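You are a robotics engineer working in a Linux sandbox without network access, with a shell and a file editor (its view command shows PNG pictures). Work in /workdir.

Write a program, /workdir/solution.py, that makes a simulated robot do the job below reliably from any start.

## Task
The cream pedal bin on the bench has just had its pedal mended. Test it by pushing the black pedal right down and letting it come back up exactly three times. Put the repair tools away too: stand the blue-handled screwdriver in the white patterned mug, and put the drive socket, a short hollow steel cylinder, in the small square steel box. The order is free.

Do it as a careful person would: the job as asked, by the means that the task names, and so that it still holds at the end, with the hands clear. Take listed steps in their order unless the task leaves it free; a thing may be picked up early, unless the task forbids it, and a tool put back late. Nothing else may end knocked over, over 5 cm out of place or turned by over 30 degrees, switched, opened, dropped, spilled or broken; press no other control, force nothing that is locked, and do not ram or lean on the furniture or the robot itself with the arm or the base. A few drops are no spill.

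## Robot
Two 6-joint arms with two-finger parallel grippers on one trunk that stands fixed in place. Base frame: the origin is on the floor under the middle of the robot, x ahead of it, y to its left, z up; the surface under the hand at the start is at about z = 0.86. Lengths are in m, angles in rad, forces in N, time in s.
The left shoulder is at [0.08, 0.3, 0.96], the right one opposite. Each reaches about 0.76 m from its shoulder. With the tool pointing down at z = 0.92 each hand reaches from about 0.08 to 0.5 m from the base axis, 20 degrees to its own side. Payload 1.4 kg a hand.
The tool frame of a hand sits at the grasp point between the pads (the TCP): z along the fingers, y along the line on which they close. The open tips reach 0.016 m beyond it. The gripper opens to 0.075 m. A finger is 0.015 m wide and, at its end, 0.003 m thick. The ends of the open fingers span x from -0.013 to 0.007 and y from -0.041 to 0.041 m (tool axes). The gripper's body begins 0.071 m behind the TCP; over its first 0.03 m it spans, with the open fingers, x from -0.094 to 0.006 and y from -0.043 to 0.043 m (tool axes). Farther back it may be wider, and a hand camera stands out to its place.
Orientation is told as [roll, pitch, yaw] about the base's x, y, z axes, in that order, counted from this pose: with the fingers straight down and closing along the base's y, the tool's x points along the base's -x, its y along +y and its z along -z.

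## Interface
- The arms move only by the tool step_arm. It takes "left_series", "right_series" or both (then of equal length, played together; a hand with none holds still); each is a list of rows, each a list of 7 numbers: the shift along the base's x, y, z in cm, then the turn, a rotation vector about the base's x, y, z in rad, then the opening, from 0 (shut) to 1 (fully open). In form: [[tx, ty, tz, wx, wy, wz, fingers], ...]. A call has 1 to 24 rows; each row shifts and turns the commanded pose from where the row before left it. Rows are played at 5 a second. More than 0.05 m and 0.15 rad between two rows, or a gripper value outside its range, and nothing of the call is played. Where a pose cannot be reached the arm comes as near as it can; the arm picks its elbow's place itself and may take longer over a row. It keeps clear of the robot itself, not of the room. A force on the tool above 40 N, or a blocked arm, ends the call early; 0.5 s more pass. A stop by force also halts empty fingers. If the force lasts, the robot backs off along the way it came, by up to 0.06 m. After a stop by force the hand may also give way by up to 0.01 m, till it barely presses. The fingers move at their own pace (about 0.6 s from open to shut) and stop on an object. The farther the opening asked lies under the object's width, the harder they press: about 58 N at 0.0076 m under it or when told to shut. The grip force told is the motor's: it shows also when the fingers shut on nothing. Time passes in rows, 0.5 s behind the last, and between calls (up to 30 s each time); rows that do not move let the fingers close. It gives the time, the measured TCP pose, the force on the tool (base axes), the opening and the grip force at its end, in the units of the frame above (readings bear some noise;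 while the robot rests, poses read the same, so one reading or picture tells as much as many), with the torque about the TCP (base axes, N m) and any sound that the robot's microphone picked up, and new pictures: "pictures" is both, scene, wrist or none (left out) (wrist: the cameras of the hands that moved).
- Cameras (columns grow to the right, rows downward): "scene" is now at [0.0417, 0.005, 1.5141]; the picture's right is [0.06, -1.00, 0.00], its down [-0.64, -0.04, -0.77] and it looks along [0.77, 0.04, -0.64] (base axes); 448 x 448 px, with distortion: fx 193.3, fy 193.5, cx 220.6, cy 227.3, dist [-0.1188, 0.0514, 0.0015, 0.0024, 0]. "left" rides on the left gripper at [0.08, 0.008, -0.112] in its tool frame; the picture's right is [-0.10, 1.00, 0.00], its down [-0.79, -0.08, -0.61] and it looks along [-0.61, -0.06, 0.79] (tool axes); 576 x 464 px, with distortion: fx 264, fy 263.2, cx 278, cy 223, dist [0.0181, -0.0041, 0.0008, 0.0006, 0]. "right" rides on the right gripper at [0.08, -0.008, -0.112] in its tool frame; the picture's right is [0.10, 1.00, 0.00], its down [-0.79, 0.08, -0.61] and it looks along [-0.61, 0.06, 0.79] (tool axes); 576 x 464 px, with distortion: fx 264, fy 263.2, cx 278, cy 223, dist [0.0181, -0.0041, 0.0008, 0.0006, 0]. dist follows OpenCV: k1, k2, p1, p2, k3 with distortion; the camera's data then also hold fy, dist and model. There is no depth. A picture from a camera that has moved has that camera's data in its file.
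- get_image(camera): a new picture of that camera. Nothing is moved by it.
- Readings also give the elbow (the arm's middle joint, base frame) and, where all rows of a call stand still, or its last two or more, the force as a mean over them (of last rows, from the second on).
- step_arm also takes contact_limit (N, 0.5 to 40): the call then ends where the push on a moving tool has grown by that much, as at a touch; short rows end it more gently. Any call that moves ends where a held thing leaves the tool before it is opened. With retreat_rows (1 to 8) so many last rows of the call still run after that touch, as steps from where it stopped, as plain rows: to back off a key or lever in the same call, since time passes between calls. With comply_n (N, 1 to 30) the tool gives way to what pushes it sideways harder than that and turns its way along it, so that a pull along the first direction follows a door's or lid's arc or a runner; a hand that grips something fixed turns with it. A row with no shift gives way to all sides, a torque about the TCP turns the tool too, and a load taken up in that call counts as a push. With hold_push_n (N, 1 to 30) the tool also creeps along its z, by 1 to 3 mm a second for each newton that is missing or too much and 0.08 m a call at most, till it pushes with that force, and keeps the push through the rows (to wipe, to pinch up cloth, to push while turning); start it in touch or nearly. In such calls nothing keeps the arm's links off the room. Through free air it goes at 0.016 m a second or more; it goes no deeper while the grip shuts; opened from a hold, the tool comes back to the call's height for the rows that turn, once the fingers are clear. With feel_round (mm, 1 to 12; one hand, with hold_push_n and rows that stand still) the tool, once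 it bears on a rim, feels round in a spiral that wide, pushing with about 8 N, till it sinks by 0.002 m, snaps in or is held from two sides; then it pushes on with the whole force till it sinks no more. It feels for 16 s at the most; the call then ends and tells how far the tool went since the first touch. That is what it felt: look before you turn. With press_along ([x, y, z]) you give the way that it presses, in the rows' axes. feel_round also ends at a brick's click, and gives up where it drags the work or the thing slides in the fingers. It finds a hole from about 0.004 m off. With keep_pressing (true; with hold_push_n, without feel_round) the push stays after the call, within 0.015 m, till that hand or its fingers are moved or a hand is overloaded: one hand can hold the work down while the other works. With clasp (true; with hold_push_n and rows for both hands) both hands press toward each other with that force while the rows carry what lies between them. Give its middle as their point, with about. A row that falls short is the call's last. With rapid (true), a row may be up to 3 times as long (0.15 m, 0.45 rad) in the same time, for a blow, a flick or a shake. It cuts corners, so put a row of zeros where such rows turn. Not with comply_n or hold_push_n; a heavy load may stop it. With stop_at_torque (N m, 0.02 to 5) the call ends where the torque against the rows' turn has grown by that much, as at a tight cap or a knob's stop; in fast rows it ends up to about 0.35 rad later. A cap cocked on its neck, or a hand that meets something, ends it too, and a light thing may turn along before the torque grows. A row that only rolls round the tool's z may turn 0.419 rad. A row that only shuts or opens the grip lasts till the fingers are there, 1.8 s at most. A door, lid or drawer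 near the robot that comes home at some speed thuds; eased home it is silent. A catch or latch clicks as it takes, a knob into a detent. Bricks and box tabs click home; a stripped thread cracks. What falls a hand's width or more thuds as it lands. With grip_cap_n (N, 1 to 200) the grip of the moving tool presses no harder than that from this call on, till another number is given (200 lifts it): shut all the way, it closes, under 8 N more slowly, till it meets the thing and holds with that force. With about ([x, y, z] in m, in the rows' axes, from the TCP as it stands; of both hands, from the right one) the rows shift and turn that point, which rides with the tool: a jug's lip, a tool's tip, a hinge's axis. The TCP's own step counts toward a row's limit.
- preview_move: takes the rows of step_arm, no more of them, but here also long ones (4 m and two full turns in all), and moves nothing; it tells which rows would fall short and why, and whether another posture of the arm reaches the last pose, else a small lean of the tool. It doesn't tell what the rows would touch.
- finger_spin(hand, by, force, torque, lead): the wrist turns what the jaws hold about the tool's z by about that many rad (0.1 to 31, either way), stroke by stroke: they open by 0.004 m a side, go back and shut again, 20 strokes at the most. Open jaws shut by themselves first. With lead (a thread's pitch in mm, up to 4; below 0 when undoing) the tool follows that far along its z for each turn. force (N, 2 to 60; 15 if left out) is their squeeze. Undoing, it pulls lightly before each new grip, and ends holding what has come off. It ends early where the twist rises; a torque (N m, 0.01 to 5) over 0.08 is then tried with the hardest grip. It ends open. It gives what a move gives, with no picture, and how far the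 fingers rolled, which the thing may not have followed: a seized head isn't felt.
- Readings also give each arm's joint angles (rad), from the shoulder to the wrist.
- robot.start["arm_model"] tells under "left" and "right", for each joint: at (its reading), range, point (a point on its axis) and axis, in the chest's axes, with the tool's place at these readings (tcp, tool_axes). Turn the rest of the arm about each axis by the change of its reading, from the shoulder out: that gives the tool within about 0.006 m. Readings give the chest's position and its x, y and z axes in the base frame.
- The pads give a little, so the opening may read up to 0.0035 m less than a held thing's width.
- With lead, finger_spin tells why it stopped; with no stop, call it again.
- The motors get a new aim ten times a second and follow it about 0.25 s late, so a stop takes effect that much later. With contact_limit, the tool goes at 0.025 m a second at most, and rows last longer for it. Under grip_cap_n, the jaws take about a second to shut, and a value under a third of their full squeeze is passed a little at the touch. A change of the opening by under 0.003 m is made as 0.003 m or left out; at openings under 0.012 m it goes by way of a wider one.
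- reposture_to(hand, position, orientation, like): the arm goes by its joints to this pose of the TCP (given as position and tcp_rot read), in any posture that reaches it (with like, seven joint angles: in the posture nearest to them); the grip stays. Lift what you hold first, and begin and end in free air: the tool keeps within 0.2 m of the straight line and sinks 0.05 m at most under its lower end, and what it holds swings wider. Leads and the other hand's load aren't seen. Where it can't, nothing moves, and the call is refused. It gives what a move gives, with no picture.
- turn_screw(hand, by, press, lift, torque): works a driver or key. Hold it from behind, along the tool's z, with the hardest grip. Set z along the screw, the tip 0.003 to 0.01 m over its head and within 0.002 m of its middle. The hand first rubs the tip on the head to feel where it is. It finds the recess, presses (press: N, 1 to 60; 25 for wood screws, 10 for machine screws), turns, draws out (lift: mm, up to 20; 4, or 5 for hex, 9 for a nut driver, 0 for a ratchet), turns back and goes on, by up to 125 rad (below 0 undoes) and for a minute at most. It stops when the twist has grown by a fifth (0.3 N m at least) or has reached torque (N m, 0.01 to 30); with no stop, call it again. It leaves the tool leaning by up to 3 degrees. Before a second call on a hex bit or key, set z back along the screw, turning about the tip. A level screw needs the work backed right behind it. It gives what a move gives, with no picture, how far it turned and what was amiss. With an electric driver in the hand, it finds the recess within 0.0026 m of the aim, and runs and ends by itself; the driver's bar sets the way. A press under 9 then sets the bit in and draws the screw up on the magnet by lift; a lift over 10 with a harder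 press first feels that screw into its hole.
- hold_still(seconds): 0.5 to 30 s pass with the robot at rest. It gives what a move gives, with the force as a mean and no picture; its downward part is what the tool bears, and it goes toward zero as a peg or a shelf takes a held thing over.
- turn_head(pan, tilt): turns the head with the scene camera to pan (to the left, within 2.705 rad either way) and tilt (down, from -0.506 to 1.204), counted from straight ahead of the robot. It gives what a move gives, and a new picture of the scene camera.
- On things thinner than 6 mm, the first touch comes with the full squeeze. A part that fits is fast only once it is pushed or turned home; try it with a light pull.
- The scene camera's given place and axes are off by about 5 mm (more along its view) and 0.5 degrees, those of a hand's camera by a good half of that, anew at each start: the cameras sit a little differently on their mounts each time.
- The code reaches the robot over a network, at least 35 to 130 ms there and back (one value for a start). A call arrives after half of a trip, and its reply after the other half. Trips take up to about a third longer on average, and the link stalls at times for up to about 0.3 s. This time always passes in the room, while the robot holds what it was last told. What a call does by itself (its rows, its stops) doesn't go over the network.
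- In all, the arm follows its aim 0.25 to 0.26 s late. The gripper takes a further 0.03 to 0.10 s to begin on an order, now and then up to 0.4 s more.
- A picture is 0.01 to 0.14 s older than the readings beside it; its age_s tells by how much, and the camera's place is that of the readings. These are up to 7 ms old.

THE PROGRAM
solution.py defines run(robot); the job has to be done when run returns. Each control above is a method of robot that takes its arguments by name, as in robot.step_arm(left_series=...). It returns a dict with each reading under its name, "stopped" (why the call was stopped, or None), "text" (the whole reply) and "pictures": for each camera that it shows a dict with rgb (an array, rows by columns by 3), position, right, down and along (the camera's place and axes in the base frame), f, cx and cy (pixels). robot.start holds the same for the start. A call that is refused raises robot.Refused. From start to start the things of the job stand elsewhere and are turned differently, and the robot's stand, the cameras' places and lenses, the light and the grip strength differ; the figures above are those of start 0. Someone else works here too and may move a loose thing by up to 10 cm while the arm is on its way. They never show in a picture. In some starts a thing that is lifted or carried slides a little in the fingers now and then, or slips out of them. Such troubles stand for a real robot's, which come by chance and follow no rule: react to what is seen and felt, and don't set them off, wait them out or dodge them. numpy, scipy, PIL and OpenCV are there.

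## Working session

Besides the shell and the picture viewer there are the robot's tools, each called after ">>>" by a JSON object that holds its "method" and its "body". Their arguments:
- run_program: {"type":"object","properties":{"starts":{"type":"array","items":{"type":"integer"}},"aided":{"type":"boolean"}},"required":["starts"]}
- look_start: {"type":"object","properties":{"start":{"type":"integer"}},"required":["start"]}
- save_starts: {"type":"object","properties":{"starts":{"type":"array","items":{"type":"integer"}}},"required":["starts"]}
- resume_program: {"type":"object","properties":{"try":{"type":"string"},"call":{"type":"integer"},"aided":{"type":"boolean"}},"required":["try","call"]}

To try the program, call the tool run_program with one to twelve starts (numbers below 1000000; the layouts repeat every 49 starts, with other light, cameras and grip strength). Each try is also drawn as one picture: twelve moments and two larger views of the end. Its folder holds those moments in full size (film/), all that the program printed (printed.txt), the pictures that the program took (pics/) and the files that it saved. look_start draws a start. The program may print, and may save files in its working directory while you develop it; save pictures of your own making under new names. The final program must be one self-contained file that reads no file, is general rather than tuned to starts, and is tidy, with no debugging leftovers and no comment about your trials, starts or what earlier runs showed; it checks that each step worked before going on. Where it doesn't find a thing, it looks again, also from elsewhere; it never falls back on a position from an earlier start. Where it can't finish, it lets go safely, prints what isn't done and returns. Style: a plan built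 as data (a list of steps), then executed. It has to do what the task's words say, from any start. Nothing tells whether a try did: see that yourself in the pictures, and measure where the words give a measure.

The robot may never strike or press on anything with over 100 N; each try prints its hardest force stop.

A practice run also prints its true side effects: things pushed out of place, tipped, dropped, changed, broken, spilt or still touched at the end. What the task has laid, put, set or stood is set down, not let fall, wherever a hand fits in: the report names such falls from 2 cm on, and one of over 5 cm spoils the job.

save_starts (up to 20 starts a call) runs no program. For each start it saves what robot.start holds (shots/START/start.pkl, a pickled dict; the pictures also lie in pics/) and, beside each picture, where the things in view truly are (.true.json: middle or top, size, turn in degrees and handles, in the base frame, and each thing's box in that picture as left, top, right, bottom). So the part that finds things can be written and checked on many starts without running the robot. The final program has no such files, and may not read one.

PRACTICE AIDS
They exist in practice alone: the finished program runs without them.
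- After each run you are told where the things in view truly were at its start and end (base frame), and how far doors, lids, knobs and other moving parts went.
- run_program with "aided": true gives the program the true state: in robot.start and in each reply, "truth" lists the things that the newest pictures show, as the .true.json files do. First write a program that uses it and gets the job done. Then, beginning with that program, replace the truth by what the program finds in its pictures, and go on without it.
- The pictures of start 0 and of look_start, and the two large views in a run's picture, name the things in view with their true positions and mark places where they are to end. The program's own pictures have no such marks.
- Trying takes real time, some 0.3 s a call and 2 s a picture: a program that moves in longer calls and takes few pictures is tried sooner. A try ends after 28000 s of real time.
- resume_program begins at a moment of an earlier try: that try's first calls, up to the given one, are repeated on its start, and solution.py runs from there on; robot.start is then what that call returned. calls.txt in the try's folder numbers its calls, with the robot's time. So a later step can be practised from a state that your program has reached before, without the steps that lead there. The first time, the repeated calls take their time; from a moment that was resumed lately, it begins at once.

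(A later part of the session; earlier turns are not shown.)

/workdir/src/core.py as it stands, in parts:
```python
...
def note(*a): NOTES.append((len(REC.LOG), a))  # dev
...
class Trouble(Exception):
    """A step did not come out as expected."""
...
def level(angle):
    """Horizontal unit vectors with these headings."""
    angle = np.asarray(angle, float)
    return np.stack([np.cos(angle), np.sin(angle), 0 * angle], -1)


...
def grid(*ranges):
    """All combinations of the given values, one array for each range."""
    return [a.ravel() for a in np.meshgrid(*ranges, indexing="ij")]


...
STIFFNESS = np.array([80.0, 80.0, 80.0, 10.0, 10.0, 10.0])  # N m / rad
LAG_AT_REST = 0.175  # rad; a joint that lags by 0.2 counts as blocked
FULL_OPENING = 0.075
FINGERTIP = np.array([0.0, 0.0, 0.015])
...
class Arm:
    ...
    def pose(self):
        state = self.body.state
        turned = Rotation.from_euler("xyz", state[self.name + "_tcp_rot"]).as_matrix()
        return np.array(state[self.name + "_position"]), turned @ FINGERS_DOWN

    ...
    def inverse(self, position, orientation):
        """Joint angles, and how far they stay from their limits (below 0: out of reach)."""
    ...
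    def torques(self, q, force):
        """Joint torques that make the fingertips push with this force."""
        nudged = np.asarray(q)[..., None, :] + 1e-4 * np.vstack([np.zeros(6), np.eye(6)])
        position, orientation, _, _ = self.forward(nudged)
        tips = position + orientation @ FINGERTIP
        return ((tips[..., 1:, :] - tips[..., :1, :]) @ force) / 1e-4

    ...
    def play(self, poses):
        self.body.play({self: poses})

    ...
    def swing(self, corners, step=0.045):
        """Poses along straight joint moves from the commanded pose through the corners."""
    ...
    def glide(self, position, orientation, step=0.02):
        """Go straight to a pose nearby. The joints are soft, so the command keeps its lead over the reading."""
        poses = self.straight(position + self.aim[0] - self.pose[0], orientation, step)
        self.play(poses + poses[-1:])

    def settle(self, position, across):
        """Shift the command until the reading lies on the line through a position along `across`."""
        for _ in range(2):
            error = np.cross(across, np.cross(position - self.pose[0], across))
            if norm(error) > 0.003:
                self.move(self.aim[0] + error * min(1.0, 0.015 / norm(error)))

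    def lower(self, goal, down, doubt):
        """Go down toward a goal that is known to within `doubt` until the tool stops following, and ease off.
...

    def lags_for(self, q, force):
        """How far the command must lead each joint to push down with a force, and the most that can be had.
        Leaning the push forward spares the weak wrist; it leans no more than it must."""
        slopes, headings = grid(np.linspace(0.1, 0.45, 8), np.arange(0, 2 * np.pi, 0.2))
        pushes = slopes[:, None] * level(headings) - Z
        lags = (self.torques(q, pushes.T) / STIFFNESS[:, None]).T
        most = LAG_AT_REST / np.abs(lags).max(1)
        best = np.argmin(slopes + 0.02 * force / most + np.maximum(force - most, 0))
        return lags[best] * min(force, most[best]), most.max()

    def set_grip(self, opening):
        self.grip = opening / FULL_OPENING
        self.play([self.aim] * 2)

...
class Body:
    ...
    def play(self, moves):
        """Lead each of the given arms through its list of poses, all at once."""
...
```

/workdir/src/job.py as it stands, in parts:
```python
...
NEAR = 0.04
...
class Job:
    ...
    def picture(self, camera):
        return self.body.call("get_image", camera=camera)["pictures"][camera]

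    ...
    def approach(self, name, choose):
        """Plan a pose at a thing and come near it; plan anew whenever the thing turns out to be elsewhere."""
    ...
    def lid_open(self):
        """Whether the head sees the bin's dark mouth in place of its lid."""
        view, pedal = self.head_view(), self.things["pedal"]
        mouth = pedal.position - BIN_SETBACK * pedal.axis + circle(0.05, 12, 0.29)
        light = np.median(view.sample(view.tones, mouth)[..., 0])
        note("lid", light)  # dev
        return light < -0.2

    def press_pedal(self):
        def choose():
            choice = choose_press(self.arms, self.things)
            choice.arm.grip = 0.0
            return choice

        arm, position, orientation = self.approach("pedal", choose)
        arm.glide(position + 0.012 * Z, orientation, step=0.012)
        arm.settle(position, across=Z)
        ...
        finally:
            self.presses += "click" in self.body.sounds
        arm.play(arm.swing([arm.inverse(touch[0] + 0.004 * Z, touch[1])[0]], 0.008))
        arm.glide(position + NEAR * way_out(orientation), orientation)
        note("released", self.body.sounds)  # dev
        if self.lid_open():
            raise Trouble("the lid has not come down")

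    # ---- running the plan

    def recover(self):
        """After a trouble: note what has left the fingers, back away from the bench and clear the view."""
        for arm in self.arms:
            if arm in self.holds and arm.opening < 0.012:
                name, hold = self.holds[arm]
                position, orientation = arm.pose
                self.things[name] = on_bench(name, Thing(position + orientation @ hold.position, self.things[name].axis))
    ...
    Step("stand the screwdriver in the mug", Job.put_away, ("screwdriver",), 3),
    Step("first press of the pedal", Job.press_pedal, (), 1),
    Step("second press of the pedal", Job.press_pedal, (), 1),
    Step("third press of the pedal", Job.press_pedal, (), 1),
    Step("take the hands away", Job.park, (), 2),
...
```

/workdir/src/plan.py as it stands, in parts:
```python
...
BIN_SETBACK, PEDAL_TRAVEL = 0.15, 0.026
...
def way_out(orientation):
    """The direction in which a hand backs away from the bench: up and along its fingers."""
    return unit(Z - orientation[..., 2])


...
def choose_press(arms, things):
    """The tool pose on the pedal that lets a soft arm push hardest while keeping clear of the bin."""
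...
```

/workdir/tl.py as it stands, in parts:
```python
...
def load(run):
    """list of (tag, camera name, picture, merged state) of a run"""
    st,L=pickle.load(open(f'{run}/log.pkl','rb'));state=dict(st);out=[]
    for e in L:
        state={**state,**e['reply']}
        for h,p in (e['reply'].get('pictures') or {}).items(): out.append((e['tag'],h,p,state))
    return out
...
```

```bash
cd /workdir; cat src/vision.py; cat build.py; cat tl.py
```

```text
from plan import *  # dev

# ---------------------------------------------------------------- seeing

# edges: pairs of end points; normals: of the two faces at each edge; cues: (colour, weight, points that have it);
# rest: height of the origin over the bench; yaws and pitch: how finely to search; good: the least score of a find.
Shape = namedtuple("Shape", "edges normals cues rest yaws pitch good")
Fit = namedtuple("Fit", "score position orientation")

# How far height and lean may be off, the heights to search at, the places to try at each, the finest blur in pixels.
Style = namedtuple("Style", "height lean levels seeds blur")
FROM_HEAD = Style(0.001, 0.003, [0.0], 4, 0.6)
FROM_HAND = Style(0.007, 0.04, [-0.012, 0.0, 0.012], 2, 1.0)
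FOLLOWING = Style(0.003, 0.02, [], 0, 1.0)
IN_HAND = Style(0.005, 0.08, [], 0, 1.0)


def circle(radius, count, height=0.0):
    return radius * level(np.arange(count) * 2 * np.pi / count) + height * Z


def block(xs, ys, zs):
    return np.stack(grid(xs, ys, zs), -1)


def plate(half_x, half_y, corner):
    """A rectangle with rounded corners."""
    arcs = corner * level((np.arange(4)[:, None] + np.linspace(0, 1, 4)) * np.pi / 2)
    return (arcs + (np.sign(circle(1, 8)[1::2]) * [half_x - corner, half_y - corner, 0])[:, None]).reshape(-1, 3)


def solid(section, profile, piece, orientation=np.eye(3), offset=(0, 0, 0)):
    """Short edges of a body whose section is scaled along a profile of (height, scale), with their faces' normals."""
    rings = np.array([scale * section + height * Z for height, scale in profile]) @ orientation.T + offset
    onward = np.roll(rings, -1, 1)
    faces = unit(np.cross((onward - rings)[1:] + (onward - rings)[:-1], np.diff(rings, axis=0)))
    ends = [(rings[1:-1], onward[1:-1]), (rings[:-1], rings[1:])]
    sides = [(faces[:-1], faces[1:]), (faces, np.roll(faces, 1, 1))]
    ends, sides = (np.vstack([np.stack(pair, 2).reshape(-1, 2, 3) for pair in pairs]) for pairs in (ends, sides))
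    cuts = [np.linspace(a, b, int(norm(b - a) / piece + 0.8) + 1) for a, b in ends]
    edges = np.vstack([np.stack([cut[:-1], cut[1:]], 1) for cut in cuts])
    return edges, np.repeat(sides, [len(cut) - 1 for cut in cuts], 0)


def joined(*solids):
    return [np.vstack(parts) for parts in zip(*solids)]


ROUND, LYING = circle(1.0, 28), turn(Y, np.pi / 2)
SOCKET_PROFILE = [(-0.015, 0.0129), (-0.015, 0.013), (0.015, 0.0135), (0.015, 0.0134)]
GROOVE_PROFILE = [(-0.0075, 0.0131), (-0.0075, 0.0132), (-0.0074, 0.0132)]
BORE_PROFILE = [(0.015, 0.0091), (0.015, 0.009), (0.0149, 0.009)]
HANDLE_PROFILE = [(-0.038, 0.0059), (-0.038, 0.006), (-0.027, 0.0137), (0.022, 0.0137), (0.043, 0.0088),
                  (0.057, 0.0116), (0.062, 0.003), (0.1, 0.003)]
BOX_PROFILE = [(0, 0.0508), (0, 0.0509), (0.025, 0.0509), (0.025, 0.0508)]
MUG_PROFILE = [(0.001, 0.0339), (0.001, 0.034), (0.03, 0.036), (0.103, 0.043), (0.103, 0.0429)]
PEDAL_PROFILE = [(-0.01, 0.96), (-0.01, 0.97), (-0.007, 1.01), (-0.003, 1.01), (0, 0.95), (0, 0.9)]
BIN_PROFILE = [(-0.021, 0.1189), (-0.021, 0.119), (0.1, 0.119)]
SHAPES = {
    "socket": Shape(*joined(solid(ROUND, SOCKET_PROFILE, 0.002), solid(ROUND, GROOVE_PROFILE, 0.004),
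                            solid(ROUND, BORE_PROFILE, 0.001)),
                    [("black", 1.0, circle(0.004, 5, 0.015)), ("bench", 0.7, circle(0.022, 10, 0.008)),
                     ("bench", 0.3, circle(0.036, 10, -0.005))], 0.015, 1, 0.004, 0.33),
    "screwdriver": Shape(*solid(ROUND, HANDLE_PROFILE, 0.005, LYING),
                         [("blue", 1.0, block(np.linspace(-0.028, 0.052, 7), [-0.004, 0.004], 0)),
                          ("bench", 0.5, block(np.linspace(-0.03, 0.07, 4), [-0.028, 0.028], 0)),
                          ("blue", 1.0, block([-0.021, -0.015], np.linspace(-0.024, 0.024, 13), 0)),
                          ("blue", -1.0, block([0.039, 0.045], np.linspace(-0.024, 0.024, 13), 0))],
                         0.0125, 24, 0.008, 0.3),
    "box": Shape(*solid(circle(1.0, 8)[1::2], BOX_PROFILE, 0.006),
                 [("steel", 1.0, block([-0.024, 0, 0.024], [-0.024, 0, 0.024], [0.008, 0.02])),
                  ("bench", 0.7, circle(0.07, 14, 0.012))], 0.0, 1, 0.008, 0.18),
    "mug": Shape(*solid(ROUND, MUG_PROFILE, 0.009),
                 [("pale", 1.0, np.vstack([circle(0.028, 9, MUG_HEIGHT), circle(0.012, 3, MUG_HEIGHT)])),
                  ("wood", 0.4, circle(0.075, 14))], 0.0, 1, 0.008, 0.2),
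    "pedal": Shape(*joined(solid(plate(0.0245, 0.0475, 0.012), PEDAL_PROFILE, 0.005),
                           solid(circle(1.0, 48), BIN_PROFILE, 0.02, offset=-BIN_SETBACK * X)),
                   [("dark", 1.0, block([-0.012, 0.012], np.linspace(-0.036, 0.036, 4), -0.003)),
                    ("pale", 1.0, block(-0.06, [-0.06, 0, 0.06], [0.0, 0.03, 0.08, 0.15])),
                    ("bench", 0.5, block([0.03, 0.07], [-0.08, 0.08], -0.044))], 0.044, 24, 0.012, 0.2),
}
SHAPES["boxed socket"] = SHAPES["socket"]._replace(cues=SHAPES["socket"].cues[:1], rest=0.015 + BOX_FLOOR)
TWINS = {"screwdriver": [(0.024, np.pi)], "box": [(0.0, np.pi / 4)]}  # shifts and turns that look much alike


def ramp(values, low, high):
    """-1 at low and beyond, 1 at high and beyond."""
    return np.clip(2 * (values - low) / (high - low) - 1, -1, 1)


def placed(points, positions, orientations):
    return positions[:, None] + points.reshape(-1, 3) @ orientations.swapaxes(1, 2)


class View:
    """A picture without lens distortion. Its colours count from those of the bench around a point."""

    def __init__(self, picture, around, reach, hidden):
        height, width = picture["rgb"].shape[:2]
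        lens = np.array([[picture["f"], 0, picture["cx"]], [0, picture["fy"], picture["cy"]], [0, 0, 1]])
        straight = lens + np.outer([30, 30, 0], Z)
        sources = cv2.initUndistortRectifyMap(lens, np.array(picture["dist"], float), None, straight,
                                              (width + 60, height + 60), cv2.CV_32FC1)
        self.origin = np.array(picture["position"])
        self.projection = (straight @ np.array([picture[axis] for axis in ("right", "down", "along")])).T
        self.seen = cv2.remap(np.ones((height, width), np.float32), *sources, cv2.INTER_NEAREST)
        self.colours, self.grains = {}, {}
        self.hide(hidden)
        image = cv2.remap(picture["rgb"].astype(np.float32), *sources, cv2.INTER_LINEAR, None, cv2.BORDER_REPLICATE)
        red, green, blue = np.log(image + 6).transpose(2, 0, 1)
        self.tones = np.dstack([(red + 2 * green + blue) / 4, blue - red, green - (red + blue) / 2])
        self.tones[..., 1:] = cv2.GaussianBlur(self.tones[..., 1:], (0, 0), 0.8)
        self.tones -= self.wood_tones(around * [1, 1, 0] + TABLE * Z, reach)
        self.colours = self.judge_colours()

    def project(self, points):
        scaled = (points - self.origin) @ self.projection
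        return (scaled[..., :2] / np.maximum(scaled[..., 2:], 0.01)).clip(-9999, 9999).astype(np.float32)

    def sample(self, image, points):
        return cv2.remap(image, self.project(points.reshape(-1, *points.shape[-2:])), None, cv2.INTER_LINEAR)

    def hide(self, bodies):
        """Disregard what lies within the outline of each set of points."""
        for corners, image in product(bodies, [self.seen, *self.colours.values(), *self.grains.values()]):
            cv2.fillConvexPoly(image, cv2.convexHull(self.project(corners).astype(np.int32)), 0)

    def wood_tones(self, around, reach):
        spots = around + np.array([circle(share * reach, 30) for share in np.linspace(0.3, 1.0, 10)])
        tones = self.sample(self.tones, spots)[self.sample(self.seen, spots) > 0.9]
        if len(tones) < 10:
            raise Trouble("the bench is out of sight")
        tones = tones[tones[:, 0] >= np.percentile(tones[:, 0], 90) - 0.8]
        return np.median(tones[tones[:, 1] <= np.percentile(tones[:, 1], 60)], 0)

    def judge_colours(self):
        """For each colour a map from -1 (not it) to 1 (it); 0 where nothing is seen."""
        light, cool, leafy = self.tones.transpose(2, 0, 1)
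        plain = ramp(np.abs(leafy + 0.03), 0.22, 0.12)
        tests = {"black": [ramp(light, -0.2, -1.3)],
                 "dark": [ramp(light, -0.25, -0.65)],
                 "blue": [ramp(cool, 0.25, 0.75), plain],
                 "steel": [ramp(cool, 0.08, 0.24), ramp(cool, 0.75, 0.55), ramp(light, 0.15, -0.1), plain],
                 "pale": [ramp(cool, 0.04, 0.17), ramp(light, -0.5, -0.15), plain],
                 "wood": [ramp(np.abs(cool), 0.22, 0.1), ramp(light, -1.2, -0.7), plain],
                 "bench": [ramp(light - 2 * cool, -0.9, -0.45), plain]}
        return {colour: np.min(maps, 0) * self.seen for colour, maps in tests.items()}

    def grain(self, blur):
        """Where the picture has edges, and how they run (as cosine and sine of twice their angle)."""
        if blur not in self.grains:
            down, right = np.gradient(blur * cv2.GaussianBlur(self.tones[..., :2], (0, 0), blur), axis=(0, 1))
            parts = np.stack([down ** 2 - right ** 2, -2 * down * right, down ** 2 + right ** 2], 2).sum(-1)
            parts = cv2.GaussianBlur(parts, (0, 0), 0.6 * blur)
            strength = np.sqrt(parts[..., 2:]) + 1e-4
            self.grains[blur] = parts[..., :2] * self.seen[..., None] / (strength * (strength + 0.06))
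        return self.grains[blur]

    def colour_score(self, shape, positions, orientations):
        scores = [self.sample(self.colours[colour], placed(points, positions, orientations)).mean(1)
                  for colour, _, points in shape.cues]
        return np.average(scores, 0, [weight for _, weight, _ in shape.cues])

    def outline(self, shape, position, orientation):
        """The edges that show from here: creases of faces in sight, and the silhouette."""
        sights = (self.origin - position) @ orientation - shape.edges.mean(1)
        facing = (shape.normals * sights[:, None]).sum(-1) > 0
        crease = shape.normals.prod(1).sum(-1) < 0.5
        return shape.edges[np.where(crease, facing.any(1), facing[:, 0] != facing[:, 1])]

    def edge_score(self, edges, positions, orientations, blur):
        ends = self.project(placed(edges, positions, orientations))
        first, second = ends[:, ::2], ends[:, 1::2]
        (right, down), length = (second - first).transpose(2, 0, 1), norm(second - first) + 1e-3
        grain = cv2.remap(self.grain(blur), (first + second) / 2, None, cv2.INTER_LINEAR)
        agreement = (grain[..., 0] * (right ** 2 - down ** 2) + grain[..., 1] * 2 * right * down) / length ** 2
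        return np.average(agreement, 1, length / norm(edges[:, 1] - edges[:, 0]))

    def refine(self, shape, seed, style):
        """Shift and turn a shape until it fits best, by drawing ever closer samples.
        Height is varied along the line of sight, which leaves the shape in place in the picture."""
        sight = unit(seed.position - self.origin)
        shifts = np.array([X, Y, sight / max(abs(sight[2]), 0.4)])
        doubt = np.array([1.0, 1.0, style.height, style.lean, style.lean, 9.0])
        scatter = np.diag(np.square([*[0.7 * shape.pitch] * 2, *doubt[2:5], np.pi / max(shape.yaws, 8)]))
        random, middle = np.random.default_rng(0), np.zeros(6)
        for blur in (3, 3, 3, 2, 2, 2, 1.4, 1.4, 1.4, 1, 1, 1, 1):
            samples = np.vstack([middle, random.multivariate_normal(middle, scatter, 120)])
            positions = seed.position + samples[:, :3] @ shifts
            orientations = turn(samples[:, 3:] * [1, 1, 0]) @ turn(Z, samples[:, 5]) @ seed.orientation
            edges = self.outline(shape, positions[0], orientations[0])
            sharp = self.edge_score(edges, positions, orientations, blur * style.blur)
            coloured = self.colour_score(shape, positions, orientations)
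            best = np.argsort(0.004 * np.square(samples / doubt).sum(1) - sharp - 0.5 * coloured)[:15]
            scatter = 0.3 * scatter + 0.7 * (samples[best] - middle).T @ (samples[best] - middle) / len(best)
            middle = samples[best].mean(0)
        return Fit(sharp[best[0]] * max(coloured[best[0]], 0), positions[best[0]], orientations[best[0]])

    def seeds(self, shape, style, around, reach):
        """The places, well apart and within an arm's length, that suit the shape best at a first glance."""
        steps = np.arange(-reach, reach, shape.pitch)
        spots = block(steps, steps, 0.0)
        spots = around + spots[(norm(spots) < reach) & (norm(np.abs(around + spots) - SHOULDER_PLACE) < 0.82)]
        if not len(spots):
            return
        yaws = turn(Z, np.arange(shape.yaws) * 2 * np.pi / shape.yaws)
        parts = np.array_split(spots, len(spots) // 20000 + 1)
        scores = np.array([np.hstack([self.colour_score(shape, part, yaw[None]) for part in parts]) for yaw in yaws])
        likely = np.argsort(-scores.max(0))[:400 if shape.yaws > 1 else 2500]
        spots, yaws, scores = spots[likely], yaws[scores.argmax(0)[likely]], scores.max(0)[likely]
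        scores += 2 * self.edge_score(self.outline(shape, self.origin - 9 * Z, np.eye(3)), spots, yaws, 2 * style.blur)
        for _ in range(style.seeds):
            best = scores.argmax()
            if scores[best] > 0.3:
                yield Fit(scores[best], spots[best], yaws[best])
            scores[norm(spots - spots[best]) < 0.025] = 0

    def fits(self, name, style, around, reach, hint=None):
        """Fits of a shape within reach of a point, the best first. A hint is a pose to try as well."""
        shape = SHAPES[name]
        seeds = [seed for height in style.levels for seed in self.seeds(shape, style, around + height * Z, reach)]
        seeds += [Fit(0, seed.position + shift * seed.orientation[:, 0], turn(Z, angle) @ seed.orientation)
                  for seed, (shift, angle) in product(seeds, TWINS.get(name, []))]
        fits = [self.refine(shape, seed, style) for seed in seeds + [hint] * bool(hint)]
        return sorted(fits, key=lambda fit: -fit.score)


BALL = unit(block([-1, 0, 1], [-1, 0, 1], [-1, 0, 1]))


def capsule(centres, radii):
    return (np.array(centres)[:, None] + np.reshape(radii, (-1, 1, 1)) * BALL).reshape(-1, 3)


def hand_outline(arm):
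    """Corners of the fingers, of the gripper's body and of what it holds."""
    position, orientation = arm.pose
    finger = np.vstack([block([-0.013, 0.006], [0, 0.003], 0.016), block([-0.06, 0.008], [0, 0.033], -0.06)])
    finger += arm.opening / 2 * Y
    parts = [finger, finger * [1, -1, 1], block([-0.09, 0.01], [-0.058, 0.058], [-0.068, -0.13])]
    return [position + corners @ orientation.T for corners in parts]


def load_outline(arm):
    position, orientation = arm.pose
    centres = position + arm.load[:, :3] @ orientation.T
    return [capsule(centres[k:k + 2], arm.load[k:k + 2, 3] + 0.003) for k in range(len(centres))]


def arm_outline(arm):
    position, orientation = arm.pose
    _, _, elbow, wrist = arm.forward(arm.inverse(position, orientation)[0])
    hand = position + BODY_SPHERES[:, :3] @ orientation.T
    parts = [([arm.base, elbow], 0.055), ([elbow, wrist], 0.05), ([wrist, hand[7]], 0.045), (hand[:8], 0.03),
             (hand[8:], 0.02)]
    return [capsule(*part) for part in parts] + hand_outline(arm) + load_outline(arm)


def bin_outline(pedal):
    body = np.vstack([circle(0.122, 16, -0.04), circle(0.135, 16, 0.31)]) - BIN_SETBACK * X
    return [pedal.position + corners @ turn(Z, heading(pedal.axis)).T for corners in (body, plate(0.026, 0.05, 0.01))]


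def front_edge(view, pedal):
    """How far in front of the pedal the lit top of the bench ends."""
    forths = np.arange(0.08, 0.5, 0.005)
    spots = block(forths, np.linspace(-0.4, 0.4, 40), TABLE) @ turn(Z, heading(pedal.axis)).T
    spots = spots.reshape(len(forths), -1, 3) + pedal.position * [1, 1, 0]
    light, seen = view.sample(view.tones, spots)[..., 0], view.sample(view.seen, spots) > 0.9
    ended = ((light > -0.25) & seen).sum(1) < 0.25 * seen.sum(1)
    return forths[np.argmax(ended)] if ended.any() else forths[-1]
"""python build.py [dev]: join src/ into solution.py"""
import sys,re
dev='dev' in sys.argv
out=''
for n in ['core','plan','vision','job']:
    s=open(f'/workdir/src/{n}.py').read()
    s=re.sub(r'^from \w+ import \*  # dev\n','',s)
    out+=s+'\n'
if not dev: out=''.join(l for l in out.splitlines(True) if not l.rstrip().endswith('# dev'))
out=out.rstrip()+'\n'
if dev:
    out+='''

import pickle
class Rec:
    def __init__(s,robot):
        s._r=robot;s.start=robot.start;s.Refused=robot.Refused;s.LOG=[]
    def __getattr__(s,n):
        f=getattr(s._r,n)
        def g(**k):
            r=f(**k);s.LOG.append(dict(control=n,args=k,reply=r,tag=None));return r
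        return g
def plain(x):
    if isinstance(x,Arm): return x.name
    if isinstance(x,(tuple,list)): return [plain(v) for v in x]
    return x
real_run=run
def run(robot):
    global REC
    REC=Rec(robot)
    try: real_run(REC)
    finally:
        pickle.dump((REC.start,REC.LOG),open('log.pkl','wb'));pickle.dump(plain(NOTES),open('notes.pkl','wb'))
'''
    import os
    if os.path.exists('/workdir/src/extra.py'): out+=open('/workdir/src/extra.py').read()
open('/workdir/solution.py','w').write(out)
compile(out,'solution.py','exec');print(len(out.splitlines()),'lines')
"""true layouts as Things"""
import sys;sys.path[:0]=['/workdir','/workdir/src']
from plan import *
import json,pickle,glob,os
def from_truth(L):
    T={}
    for t in L:
        n=t['name']
        if 'top' in t and 'goal' not in n:
            if 'mug' in n: T['mug']=Thing(np.r_[t['top'][:2],TABLE],Z)
            if 'back box' in n: T['box']=Thing(np.r_[t['top'][:2],TABLE],level(np.radians(t['yaw'])))
        if 'centre' not in t: continue
        c=np.array(t['centre']);d=level(np.radians(t.get('yaw',0)))
        if n=='pedal':
            ax=np.array(t['axis']);T['pedal']=Thing(np.r_[c[:2],0.904],unit(np.array([ax[1],-ax[0],0])))
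        elif 'screwdriver' in n and 'goal' not in n: T['screwdriver']=Thing(c-d*(TIP_REACH-0.085),d)
        elif 'socket' in n and 'goal' not in n: T['socket']=Thing(c,Z if t['tilt']<30 or t['tilt']>150 else d)
        elif 'back box' in n: T['box']=Thing(np.r_[c[:2],TABLE],d)
        elif 'patterned mug' in n: T['mug']=Thing(np.r_[(c-0.0193*d)[:2],TABLE],Z)
    return T
def layout(s):
    L=[]
    for c in ['scene','left','right']: L+=json.load(open(f'/workdir/shots/{s%49}/pics/000_{c}.true.json'))['things']
    for f in glob.glob(f'/workdir/extra/{s%49}.json'): L+=json.load(open(f))
    return from_truth(L)
def load(run):
    """list of (tag, camera name, picture, merged state) of a run"""
    st,L=pickle.load(open(f'{run}/log.pkl','rb'));state=dict(st);out=[]
    for e in L:
        state={**state,**e['reply']}
        for h,p in (e['reply'].get('pictures') or {}).items(): out.append((e['tag'],h,p,state))
    return out
class FakeRobot:
    def __init__(s,st): s.start=st
def hidden_by_arms(st,origin,pts):
    b=Body(FakeRobot(st));d=unit(np.asarray(pts)-origin)
    for a in b.arms:
        q=a.inverse(*a.pose)[0];p,R,e,w=a.forward(q)
        C=np.vstack([np.linspace(a.base,e,6),np.linspace(e,w,8),np.linspace(w,p-0.1*R[:,2]-0.04*R[:,0],5),p+FINGER_SPHERES[:,:3]@R.T,p+BODY_SPHERES[:,:3]@R.T])-origin
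        if (norm(np.cross(C[:,None],d[None]))<0.052).any(): return True
    return False
def draw(v,name,fit,im,col=(255,0,0),k=1):
    from vision import SHAPES
    E=v.outline(SHAPES[name],fit.position,fit.orientation)
    for a,b in (v.project(fit.position+E@fit.orientation.T)+0.5)*k-0.5: cv2.line(im,tuple((a*16).astype(int).tolist()),tuple((b*16).astype(int).tolist()),col,1,cv2.LINE_AA,4)
def straight(p,k=1):
    h,w=p['rgb'].shape[:2];K=np.array([[p['f'],0,p['cx']],[0,p['fy'],p['cy']],[0,0,1]])
    m=cv2.initUndistortRectifyMap(K,np.array(p['dist'],float),None,K+np.outer([30,30,0],Z),(w+60,h+60),cv2.CV_32FC1)
    return cv2.resize(cv2.remap(p['rgb'],*m,cv2.INTER_LINEAR),None,fx=k,fy=k,interpolation=cv2.INTER_CUBIC)
```

```bash
cd /workdir; cat runs/017_start32/printed.txt; python - <<'E'
import pickle,numpy as np
np.set_printoptions(precision=4,suppress=True,linewidth=200)
N=pickle.load(open('runs/017_start32/notes.pkl','rb'))
st,L=pickle.load(open('runs/017_start32/log.pkl','rb'))
first=[i for i,n in N if n[0]=='choice' and n[1]=='pedal'][0]
k=0
for i,n in N:
    if i>=first and n[0] in('choice','spot','lower','push','lid'):
        print(i,n if n[0] in ('lower','push','lid') else (n[0],n[1],n[2][:3] if n[0]=='choice' else n[2][:2]))
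        k+=1
        if k>16:break
for i in range(first,first+16):
    e=L[i];r=e['reply']
    print(i,e['control'],len(e['args'].get('left_series',[])),r.get('stopped'),r.get('left_position'),r.get('left_tcp_rot'),r.get('left_joint angles'))
E
```

```text
first press of the pedal: stopped in row 1 (left hand): the arm was blocked (hand on something outside); the commanded pose is now the measured one
second press of the pedal: stopped in row 1 (left hand): the arm was blocked (hand on something outside); the commanded pose is now the measured one
third press of the pedal: stopped in row 1 (left hand): the arm was blocked (hand on something outside); the commanded pose is now the measured one
Not done: first press of the pedal; second press of the pedal; third press of the pedal
62 ('choice', 'pedal', [np.float64(5.1997329460421), 'left', array([0.592 , 0.0075, 0.9186])])
64 ('spot', 'pedal', [np.float64(0.24949643461978), array([0.6002, 0.0062, 0.9008])])
66 ('spot', 'pedal', [np.float64(0.2043700885119201), array([0.6026, 0.0054, 0.9012])])
70 ['lower', np.float64(0.006), np.float64(0.0011999999999999737), np.float64(0.006934180050096828)]
71 ['lower', np.float64(0.006), np.float64(0.005099999999999988), np.float64(0.006034180050096816)]
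72 ['lower', np.float64(0.006), np.float64(0.005300000000000077), np.float64(0.005334180050096893)]
74 ['push', 8.0, np.float64(24.16727595101065), array([ 0.0012,  0.0596,  0.0365,  0.0908, -0.0531,  0.0182]), array([-0.0034, -0.0027, -0.0026]), '']
75 ['push', 10.5, np.float64(24.21365155279036), array([ 0.0015,  0.0782,  0.0479,  0.1192, -0.0697,  0.0239]), array([ 0.    , -0.0042, -0.0033]), '']
76 ['push', 13.0, np.float64(24.22637464958709), array([ 0.0019,  0.0968,  0.0593,  0.1476, -0.0863,  0.0295]), array([-0.0008, -0.0044, -0.0047]), '']
81 ('choice', 'pedal', [np.float64(5.19773304636812), 'left', array([0.592 , 0.0087, 0.9186])])
83 ('spot', 'pedal', [np.float64(0.25736796595869266), array([0.6017, 0.0062, 0.8999])])
85 ('spot', 'pedal', [np.float64(0.23507248016713406), array([0.6022, 0.0066, 0.9017])])
87 ['lower', np.float64(0.008275149843841706), np.float64(-0.00022485015615824645), np.float64(0.005775149843841754)]
88 ['lower', np.float64(0.006), np.float64(0.005799999999999911), np.float64(0.005575149843841665)]
89 ['lower', np.float64(0.006), np.float64(0.005600000000000044), np.float64(0.005175149843841709)]
91 ['push', 8.0, np.float64(24.25006663545322), array([ 0.0012,  0.0594,  0.0365,  0.0913, -0.0535,  0.0183]), array([ 0.    , -0.0037, -0.0024]), '']
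92 ['push', 10.5, np.float64(24.292105951733763), array([ 0.0015,  0.078 ,  0.0479,  0.1198, -0.0702,  0.024 ]), array([ 0.0003, -0.0034, -0.0031]), '']
62 step_arm 11 None [0.5558, 0.0082, 1.0062] [0.623, -0.534, -1.07] [0.667, 0.798, 0.0, 0.787, 0.84, 1.955, -0.374]
63 get_image 0 None None None None
64 step_arm 4 None [0.5742, 0.0108, 0.9556] [0.634, -0.531, -1.066] [0.644, 0.84, 0.0, 0.923, 0.656, 1.953, -0.391]
65 get_image 0 None None None None
66 step_arm 4 None [0.5888, 0.0083, 0.9225] [0.626, -0.513, -1.065] [0.632, 0.934, 0.0, 0.874, 0.623, 1.946, -0.403]
67 step_arm 1 None [0.5946, 0.0047, 0.9243] [0.633, -0.527, -1.069] [0.63, 0.96, 0.0, 0.826, 0.632, 1.944, -0.405]
68 step_arm 1 None [0.594, 0.0052, 0.9235] [0.633, -0.524, -1.068] [0.63, 0.958, 0.0, 0.831, 0.628, 1.944, -0.405]
69 step_arm 2 None [0.5951, 0.0045, 0.9187] [0.637, -0.531, -1.07] [0.63, 0.956, 0.0, 0.857, 0.599, 1.944, -0.405]
70 step_arm 2 None [0.5983, 0.0026, 0.9178] [0.648, -0.546, -1.077] [0.63, 0.958, 0.0, 0.867, 0.567, 1.944, -0.407]
71 step_arm 2 None [0.6021, 0.0002, 0.9171] [0.663, -0.567, -1.086] [0.63, 0.956, 0.0, 0.885, 0.525, 1.944, -0.41]
72 step_arm 1 None [0.5999, 0.002, 0.9178] [0.654, -0.553, -1.082] [0.63, 0.956, 0.0, 0.874, 0.552, 1.944, -0.41]
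73 step_arm 3 None [0.5966, -0.0006, 0.9153] [0.644, -0.546, -1.084] [0.635, 0.958, 0.0, 0.874, 0.56, 1.939, -0.41]
74 step_arm 2 None [0.5999, -0.002, 0.9144] [0.653, -0.564, -1.091] [0.634, 0.958, 0.0, 0.888, 0.527, 1.936, -0.412]
75 step_arm 2 None [0.5991, -0.0022, 0.9131] [0.649, -0.56, -1.091] [0.634, 0.96, 0.0, 0.888, 0.531, 1.936, -0.412]
76 step_arm 1 stopped in row 1 (left hand): the arm was blocked (hand on something outside); the commanded pose is now the measured one [0.6053, -0.003, 0.9204] [0.69, -0.579, -1.101] [0.635, 0.958, 0.0, 0.885, 0.497, 1.958, -0.419]
77 step_arm 4 None [0.5727, 0.001, 0.9676] [0.646, -0.552, -1.094] [0.658, 0.833, 0.0, 0.899, 0.661, 1.95, -0.396]
```

View /workdir/runs/017_start32/film.png

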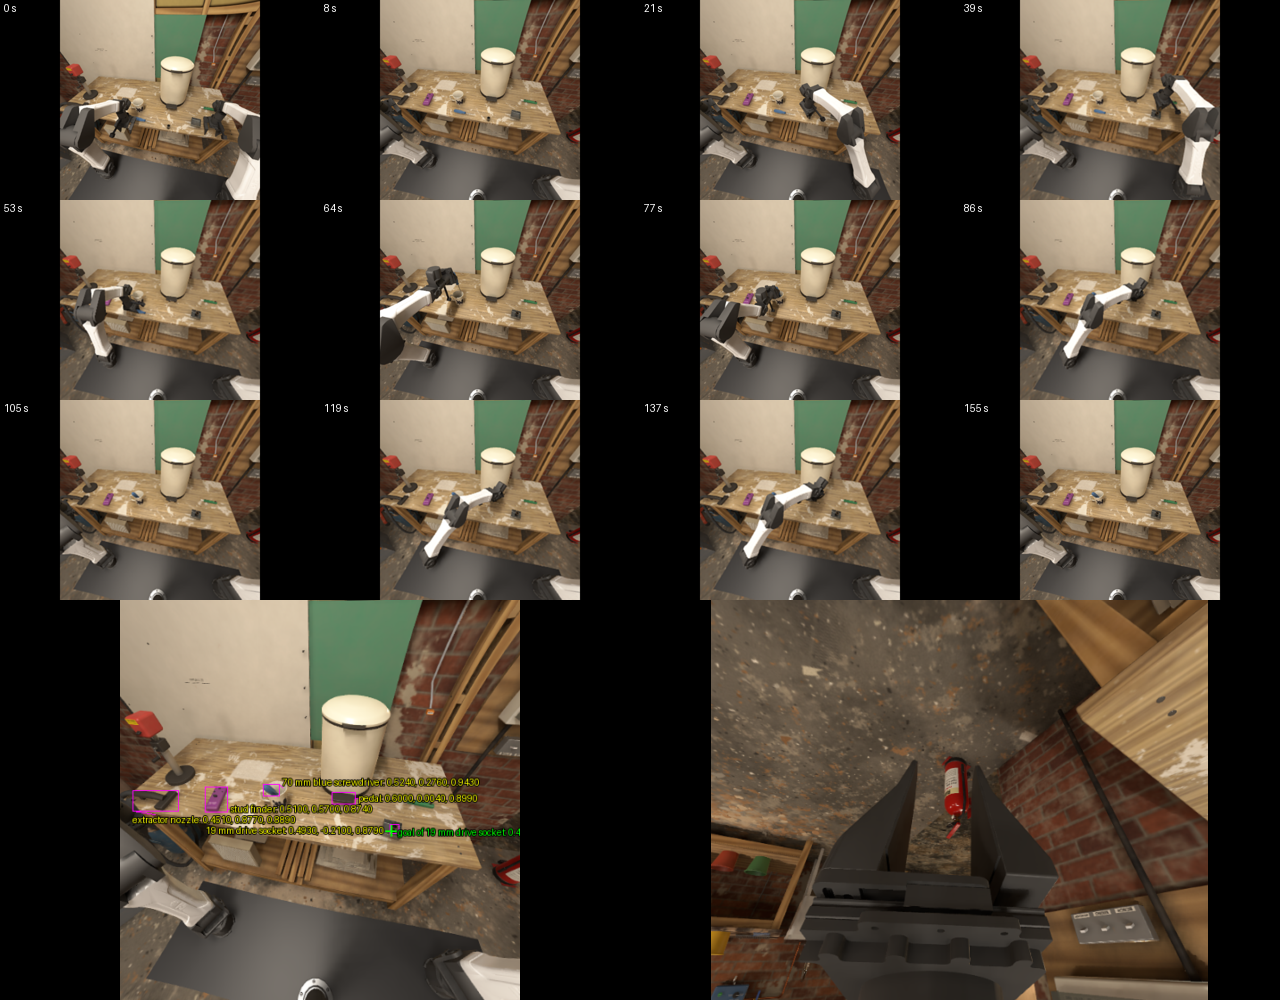

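```bash
cd /workdir; python - <<'E'
import re
s=open('src/core.py').read()
a=s.index('    def lags_for');b=s.index('    def set_grip')
s=s[:a]+'''    def bear_down(self, position, orientation, force):
        """Lead the joints so far that the fingertips, held up at this pose, push down with a force, or as hard
        as they can. The push leans as little as the weak wrist allows. Gives the force."""
        q, now = self.inverse(position, orientation)[0], self.inverse(*self.pose)[0]
        slopes, headings = grid(np.linspace(0.15, 0.45, 7), np.arange(0, 2 * np.pi, 0.2))
        lags = self.torques(q, (slopes[:, None] * level(headings) - Z).T).T / STIFFNESS
        most = (WORKING_LAG / np.abs(lags)).min(1)
        best = np.argmin(slopes + 0.6 * force / most + np.maximum(force - most, 0))
        force = min(force, most[best])
        note("lags", slopes[best], most.max(), force * lags[best], q - now)  # dev
        self.play(self.swing([np.clip(q + force * lags[best], now - GREATEST_LAG, now + GREATEST_LAG)], 0.02))
        return force

'''+s[b:]
s=s.replace('LAG_AT_REST = 0.175  # rad; a joint that lags by 0.2 counts as blocked\n','''GREATEST_LAG = 0.182  # rad; a joint that lags by 0.2 counts as blocked
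WORKING_LAG = np.array([0.18, 0.18, 0.18, 0.15, 0.15, 0.15])
''')
open('src/core.py','w').write(s)
s=open('src/job.py').read()
a=s.index('    def press_pedal');b=s.index('    # ---- running the plan')
s=s[:a]+'''    def push_pedal_down(self, arm):
        """From a light touch, push ever harder and follow the pedal until it sinks no more. Gives how far it sank."""
        (start, orientation), force, sunk, stalls = arm.pose, 8.0, 0.0, 0
        while stalls < 3:
            pushed = arm.bear_down(start - sunk * Z, orientation, force)
            shift = arm.pose[0] - start + (arm.pose[1] - orientation) @ FINGERTIP
            note("push", pushed, shift, self.body.sounds)  # dev
            sinking, sunk = -shift[2] - sunk, -shift[2]
            if sinking < 0.002 and sunk > PEDAL_TRAVEL:
                break
            if sinking < 0.004:
                force, stalls = force + 2.5, stalls + (pushed < force)
        return sunk

    def press_pedal(self, number):
        def choose():
            choice = choose_press(self.arms, self.things)
            choice.arm.grip = 0.0
            return choice

        arm, position, orientation = self.approach("pedal", choose)
        arm.glide(position + 0.012 * Z, orientation, step=0.012)
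        arm.settle(position, across=Z)
        arm.lower(position - 0.004 * Z, -Z, 0.006)
        touch = arm.pose
        self.picture(arm.name)  # dev
        self.body.sounds = ""
        try:
            sunk = self.push_pedal_down(arm)
            opened = self.lid_open()
            self.picture(arm.name)  # dev
        finally:
            self.presses += "click" in self.body.sounds
        arm.play(arm.swing([arm.inverse(touch[0] + 0.004 * Z, touch[1])[0]], 0.008))
        arm.glide(position + NEAR * way_out(orientation), orientation)
        note("released", self.body.sounds)  # dev
        if self.lid_open():
            raise Trouble("the lid has not come down")

'''+s[b:]
s=s.replace('"first press of the pedal", Job.press_pedal, ()','"first press of the pedal", Job.press_pedal, (1,)').replace('"second press of the pedal", Job.press_pedal, ()','"second press of the pedal", Job.press_pedal, (2,)').replace('"third press of the pedal", Job.press_pedal, ()','"third press of the pedal", Job.press_pedal, (3,)')
open('src/job.py','w').write(s)
open('src/extra.py','w').write('''
PLAN=[s for s in PLAN if s.words in ("clear the view","find the things","first press of the pedal")]
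''')
E
python build.py dev
cat > pn.py <<'E'
"""pn.py run kinds...: print notes"""
import pickle,sys,glob,numpy as np
np.set_printoptions(precision=3,suppress=True,linewidth=220)
def f(x):
    if isinstance(x,(float,np.floating)): return f'{x:.3f}'
    if isinstance(x,np.ndarray): return str(x) if x.ndim<2 else 'R'
    if isinstance(x,(list,tuple)): return '('+' '.join(map(f,x))+')'
    return str(x)
if __name__=='__main__':
  for run in sorted(glob.glob('runs/'+sys.argv[1])):
    print('==',run,open(run+'/printed.txt').read().strip()[:600])
    for i,n in pickle.load(open(run+'/notes.pkl','rb')):
        if n[0] in sys.argv[2:] or len(sys.argv)<3: print(i,*map(f,n))
E
```

```text
1184 lines
```

>>> {"method": "run_program", "body": {"starts": [32,30,46,19], "aided": true}}

```text
start 32: the program ran to its end; ended at 36 s after 22 calls; force stops 0; side effects: none; picture: runs/018_start32/film.png
truly, at the start (base frame, m): pedal middle [0.6, 0.004, 0.899], turned to -0.0 degrees (shut 0.0, open 6.0); 70 mm blue screwdriver middle [0.433, 0.204, 0.873], turned -94.0 degrees; 19 mm drive socket middle [0.412, 0.006, 0.875], turned 36.0 degrees; steel back box top [0.488, -0.201, 0.863], turned -8.0 degrees; steel back box middle [0.488, -0.201, 0.872], turned -8.0 degrees; patterned mug middle [0.535, 0.294, 0.913], turned 96.0 degrees; voltage pen middle [0.661, -0.334, 0.87], turned 85.0 degrees; stud finder middle [0.51, 0.57, 0.874], turned -80.0 degrees
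truly, at the end (base frame, m): pedal middle [0.6, 0.004, 0.899], turned to -0.0 degrees (shut 0.0, open 6.0); 70 mm blue screwdriver middle [0.433, 0.204, 0.873], turned -94.0 degrees; 19 mm drive socket middle [0.412, 0.006, 0.875], turned 36.0 degrees; steel back box top [0.488, -0.201, 0.863], turned -8.0 degrees; stud finder middle [0.51, 0.57, 0.874], turned -80.0 degrees; extractor nozzle middle [0.451, 0.877, 0.889], turned 1.0 degrees
truly, parts that move: pedal turns from 0 (shut) to 6 (open) degrees: -0 at the start, -0 to -0 on the way, -0 at the end; pedal bin lid turns from 0 (shut) to 94 (open) degrees: -0 at the start, -0 to -0 on the way, -0 at the end; voltage pen switch turns from 0 (shut) to 40 (open) degrees: -0 at the start, -0 to -0 on the way, -0 at the end
first press of the pedal: stopped in row 1 (left hand): the arm was blocked (hand on something outside); the commanded pose is now the measured one
Not done: first press of the pedal

start 30: the program ran to its end; ended at 37 s after 28 calls; force stops 0; side effects: none; picture: runs/018_start30/film.png
truly, at the start (base frame, m): pedal middle [0.559, 0.05, 0.899], turned to -0.0 degrees (shut 0.0, open 6.0); 70 mm blue screwdriver middle [0.448, 0.214, 0.873], turned -142.0 degrees; 19 mm drive socket middle [0.424, -0.037, 0.875], turned 86.0 degrees; steel back box top [0.512, -0.151, 0.863], turned -24.0 degrees; steel back box middle [0.512, -0.151, 0.872], turned -24.0 degrees; voltage pen middle [0.62, -0.288, 0.87], turned 85.0 degrees; patterned mug middle [0.697, 0.277, 0.913], turned 18.0 degrees; pedal bin middle [0.709, 0.05, 1.032], turned -90.0 degrees
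truly, at the end (base frame, m): pedal middle [0.559, 0.05, 0.899], turned to -0.0 degrees (shut 0.0, open 6.0); 70 mm blue screwdriver middle [0.448, 0.214, 0.873], turned -142.0 degrees; 19 mm drive socket middle [0.424, -0.037, 0.875], turned 86.0 degrees; steel back box top [0.512, -0.151, 0.863], turned -24.0 degrees; pedal bin middle [0.709, 0.05, 1.032], turned -90.0 degrees; steel back box middle [0.512, -0.151, 0.872], turned -24.0 degrees; patterned mug middle [0.697, 0.277, 0.913], turned 18.0 degrees; pedal bin lid middle [0.708, 0.05, 1.223], turned to -0.0 degrees (shut 0.0, open 94.0); voltage pen middle [0.62, -0.288, 0.87], turned 85.0 degrees; voltage pen switch middle [0.615, -0.341, 0.884], turned to -0.0 degrees (shut 0.0, open 40.0)
truly, parts that move: pedal turns from 0 (shut) to 6 (open) degrees: -0 at the start, -0 to 6.5 on the way, -0 at the end; pedal bin lid turns from 0 (shut) to 94 (open) degrees: -0 at the start, -0 to 38.7 on the way, -0 at the end; voltage pen switch turns from 0 (shut) to 40 (open) degrees: -0 at the start, -0 to -0 on the way, -0 at the end
All done.

start 46: the program ran to its end; ended at 45 s after 34 calls; force stops 0; side effects: none; picture: runs/018_start46/film.png
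truly, at the start (base frame, m): pedal middle [0.55, 0.092, 0.899], turned to -0.0 degrees (shut 0.0, open 6.0); 70 mm blue screwdriver middle [0.451, 0.291, 0.873], turned -77.0 degrees; 19 mm drive socket middle [0.501, 0.07, 0.875], turned 53.0 degrees; steel back box top [0.463, -0.194, 0.863], turned 93.0 degrees; steel back box middle [0.463, -0.194, 0.872], turned 93.0 degrees; patterned mug middle [0.557, 0.452, 0.913], turned 9.0 degrees; voltage pen middle [0.611, -0.246, 0.87], turned 85.0 degrees; pedal bin middle [0.7, 0.092, 1.032], turned -90.0 degrees
truly, at the end (base frame, m): pedal middle [0.551, 0.089, 0.899], turned to -0.0 degrees (shut 0.0, open 6.0); 70 mm blue screwdriver middle [0.451, 0.291, 0.873], turned -77.0 degrees; 19 mm drive socket middle [0.501, 0.07, 0.875], turned 53.0 degrees; steel back box top [0.463, -0.194, 0.863], turned 93.0 degrees; pedal bin middle [0.701, 0.091, 1.032], turned -89.0 degrees; pedal bin lid middle [0.7, 0.091, 1.223], turned to -0.0 degrees (shut 0.0, open 94.0); steel back box middle [0.463, -0.194, 0.872], turned 93.0 degrees; voltage pen middle [0.611, -0.246, 0.87], turned 85.0 degrees; patterned mug middle [0.557, 0.452, 0.913], turned 9.0 degrees
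truly, parts that move: pedal turns from 0 (shut) to 6 (open) degrees: -0 at the start, -0 to 6.5 on the way, -0 at the end; pedal bin lid turns from 0 (shut) to 94 (open) degrees: -0 at the start, -0 to 41 on the way, -0 at the end; laser stand crank turns from 0 (shut) to 1080 (open) degrees: -0 at the start, -0 to -0 on the way, -0 at the end
find the things: not found: mug
find the things: not found: mug
Not done: find the things

start 19: the program ran to its end; ended at 32 s after 20 calls; force stops 0; side effects: none; picture: runs/018_start19/film.png
truly, at the start (base frame, m): pedal middle [0.75, -0.037, 0.899], turned to -0.0 degrees (shut 0.0, open 6.0); 70 mm blue screwdriver middle [0.578, 0.166, 0.873], turned 114.0 degrees; site mug top [0.647, 0.327, 0.866], turned 102.0 degrees; 19 mm drive socket middle [0.68, -0.014, 0.875], turned 146.0 degrees; steel back box top [0.582, -0.279, 0.863], turned 85.0 degrees; steel back box middle [0.582, -0.279, 0.872], turned 85.0 degrees; patterned mug middle [0.643, 0.345, 0.913], turned 102.0 degrees; stud finder middle [0.66, 0.62, 0.874], turned -80.0 degrees; voltage pen middle [0.811, -0.375, 0.87], turned 85.0 degrees; voltage pen switch middle [0.806, -0.428, 0.884], turned to -0.0 degrees (shut 0.0, open 40.0)
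truly, at the end (base frame, m): pedal middle [0.75, -0.037, 0.899], turned to -0.0 degrees (shut 0.0, open 6.0); 70 mm blue screwdriver middle [0.578, 0.166, 0.873], turned 114.0 degrees; site mug top [0.647, 0.327, 0.866], turned 102.0 degrees; 19 mm drive socket middle [0.68, -0.014, 0.875], turned 146.0 degrees; steel back box top [0.582, -0.279, 0.863], turned 85.0 degrees
truly, parts that move: pedal turns from 0 (shut) to 6 (open) degrees: -0 at the start, -0 to -0 on the way, -0 at the end; voltage pen switch turns from 0 (shut) to 40 (open) degrees: -0 at the start, -0 to -0 on the way, -0 at the end; pedal bin lid turns from 0 (shut) to 94 (open) degrees: -0 at the start, -0 to -0 on the way, -0 at the end
first press of the pedal: stopped in row 1 (right hand): the arm was blocked (hand on something outside); the commanded pose is now the measured one
Not done: first press of the pedal
```

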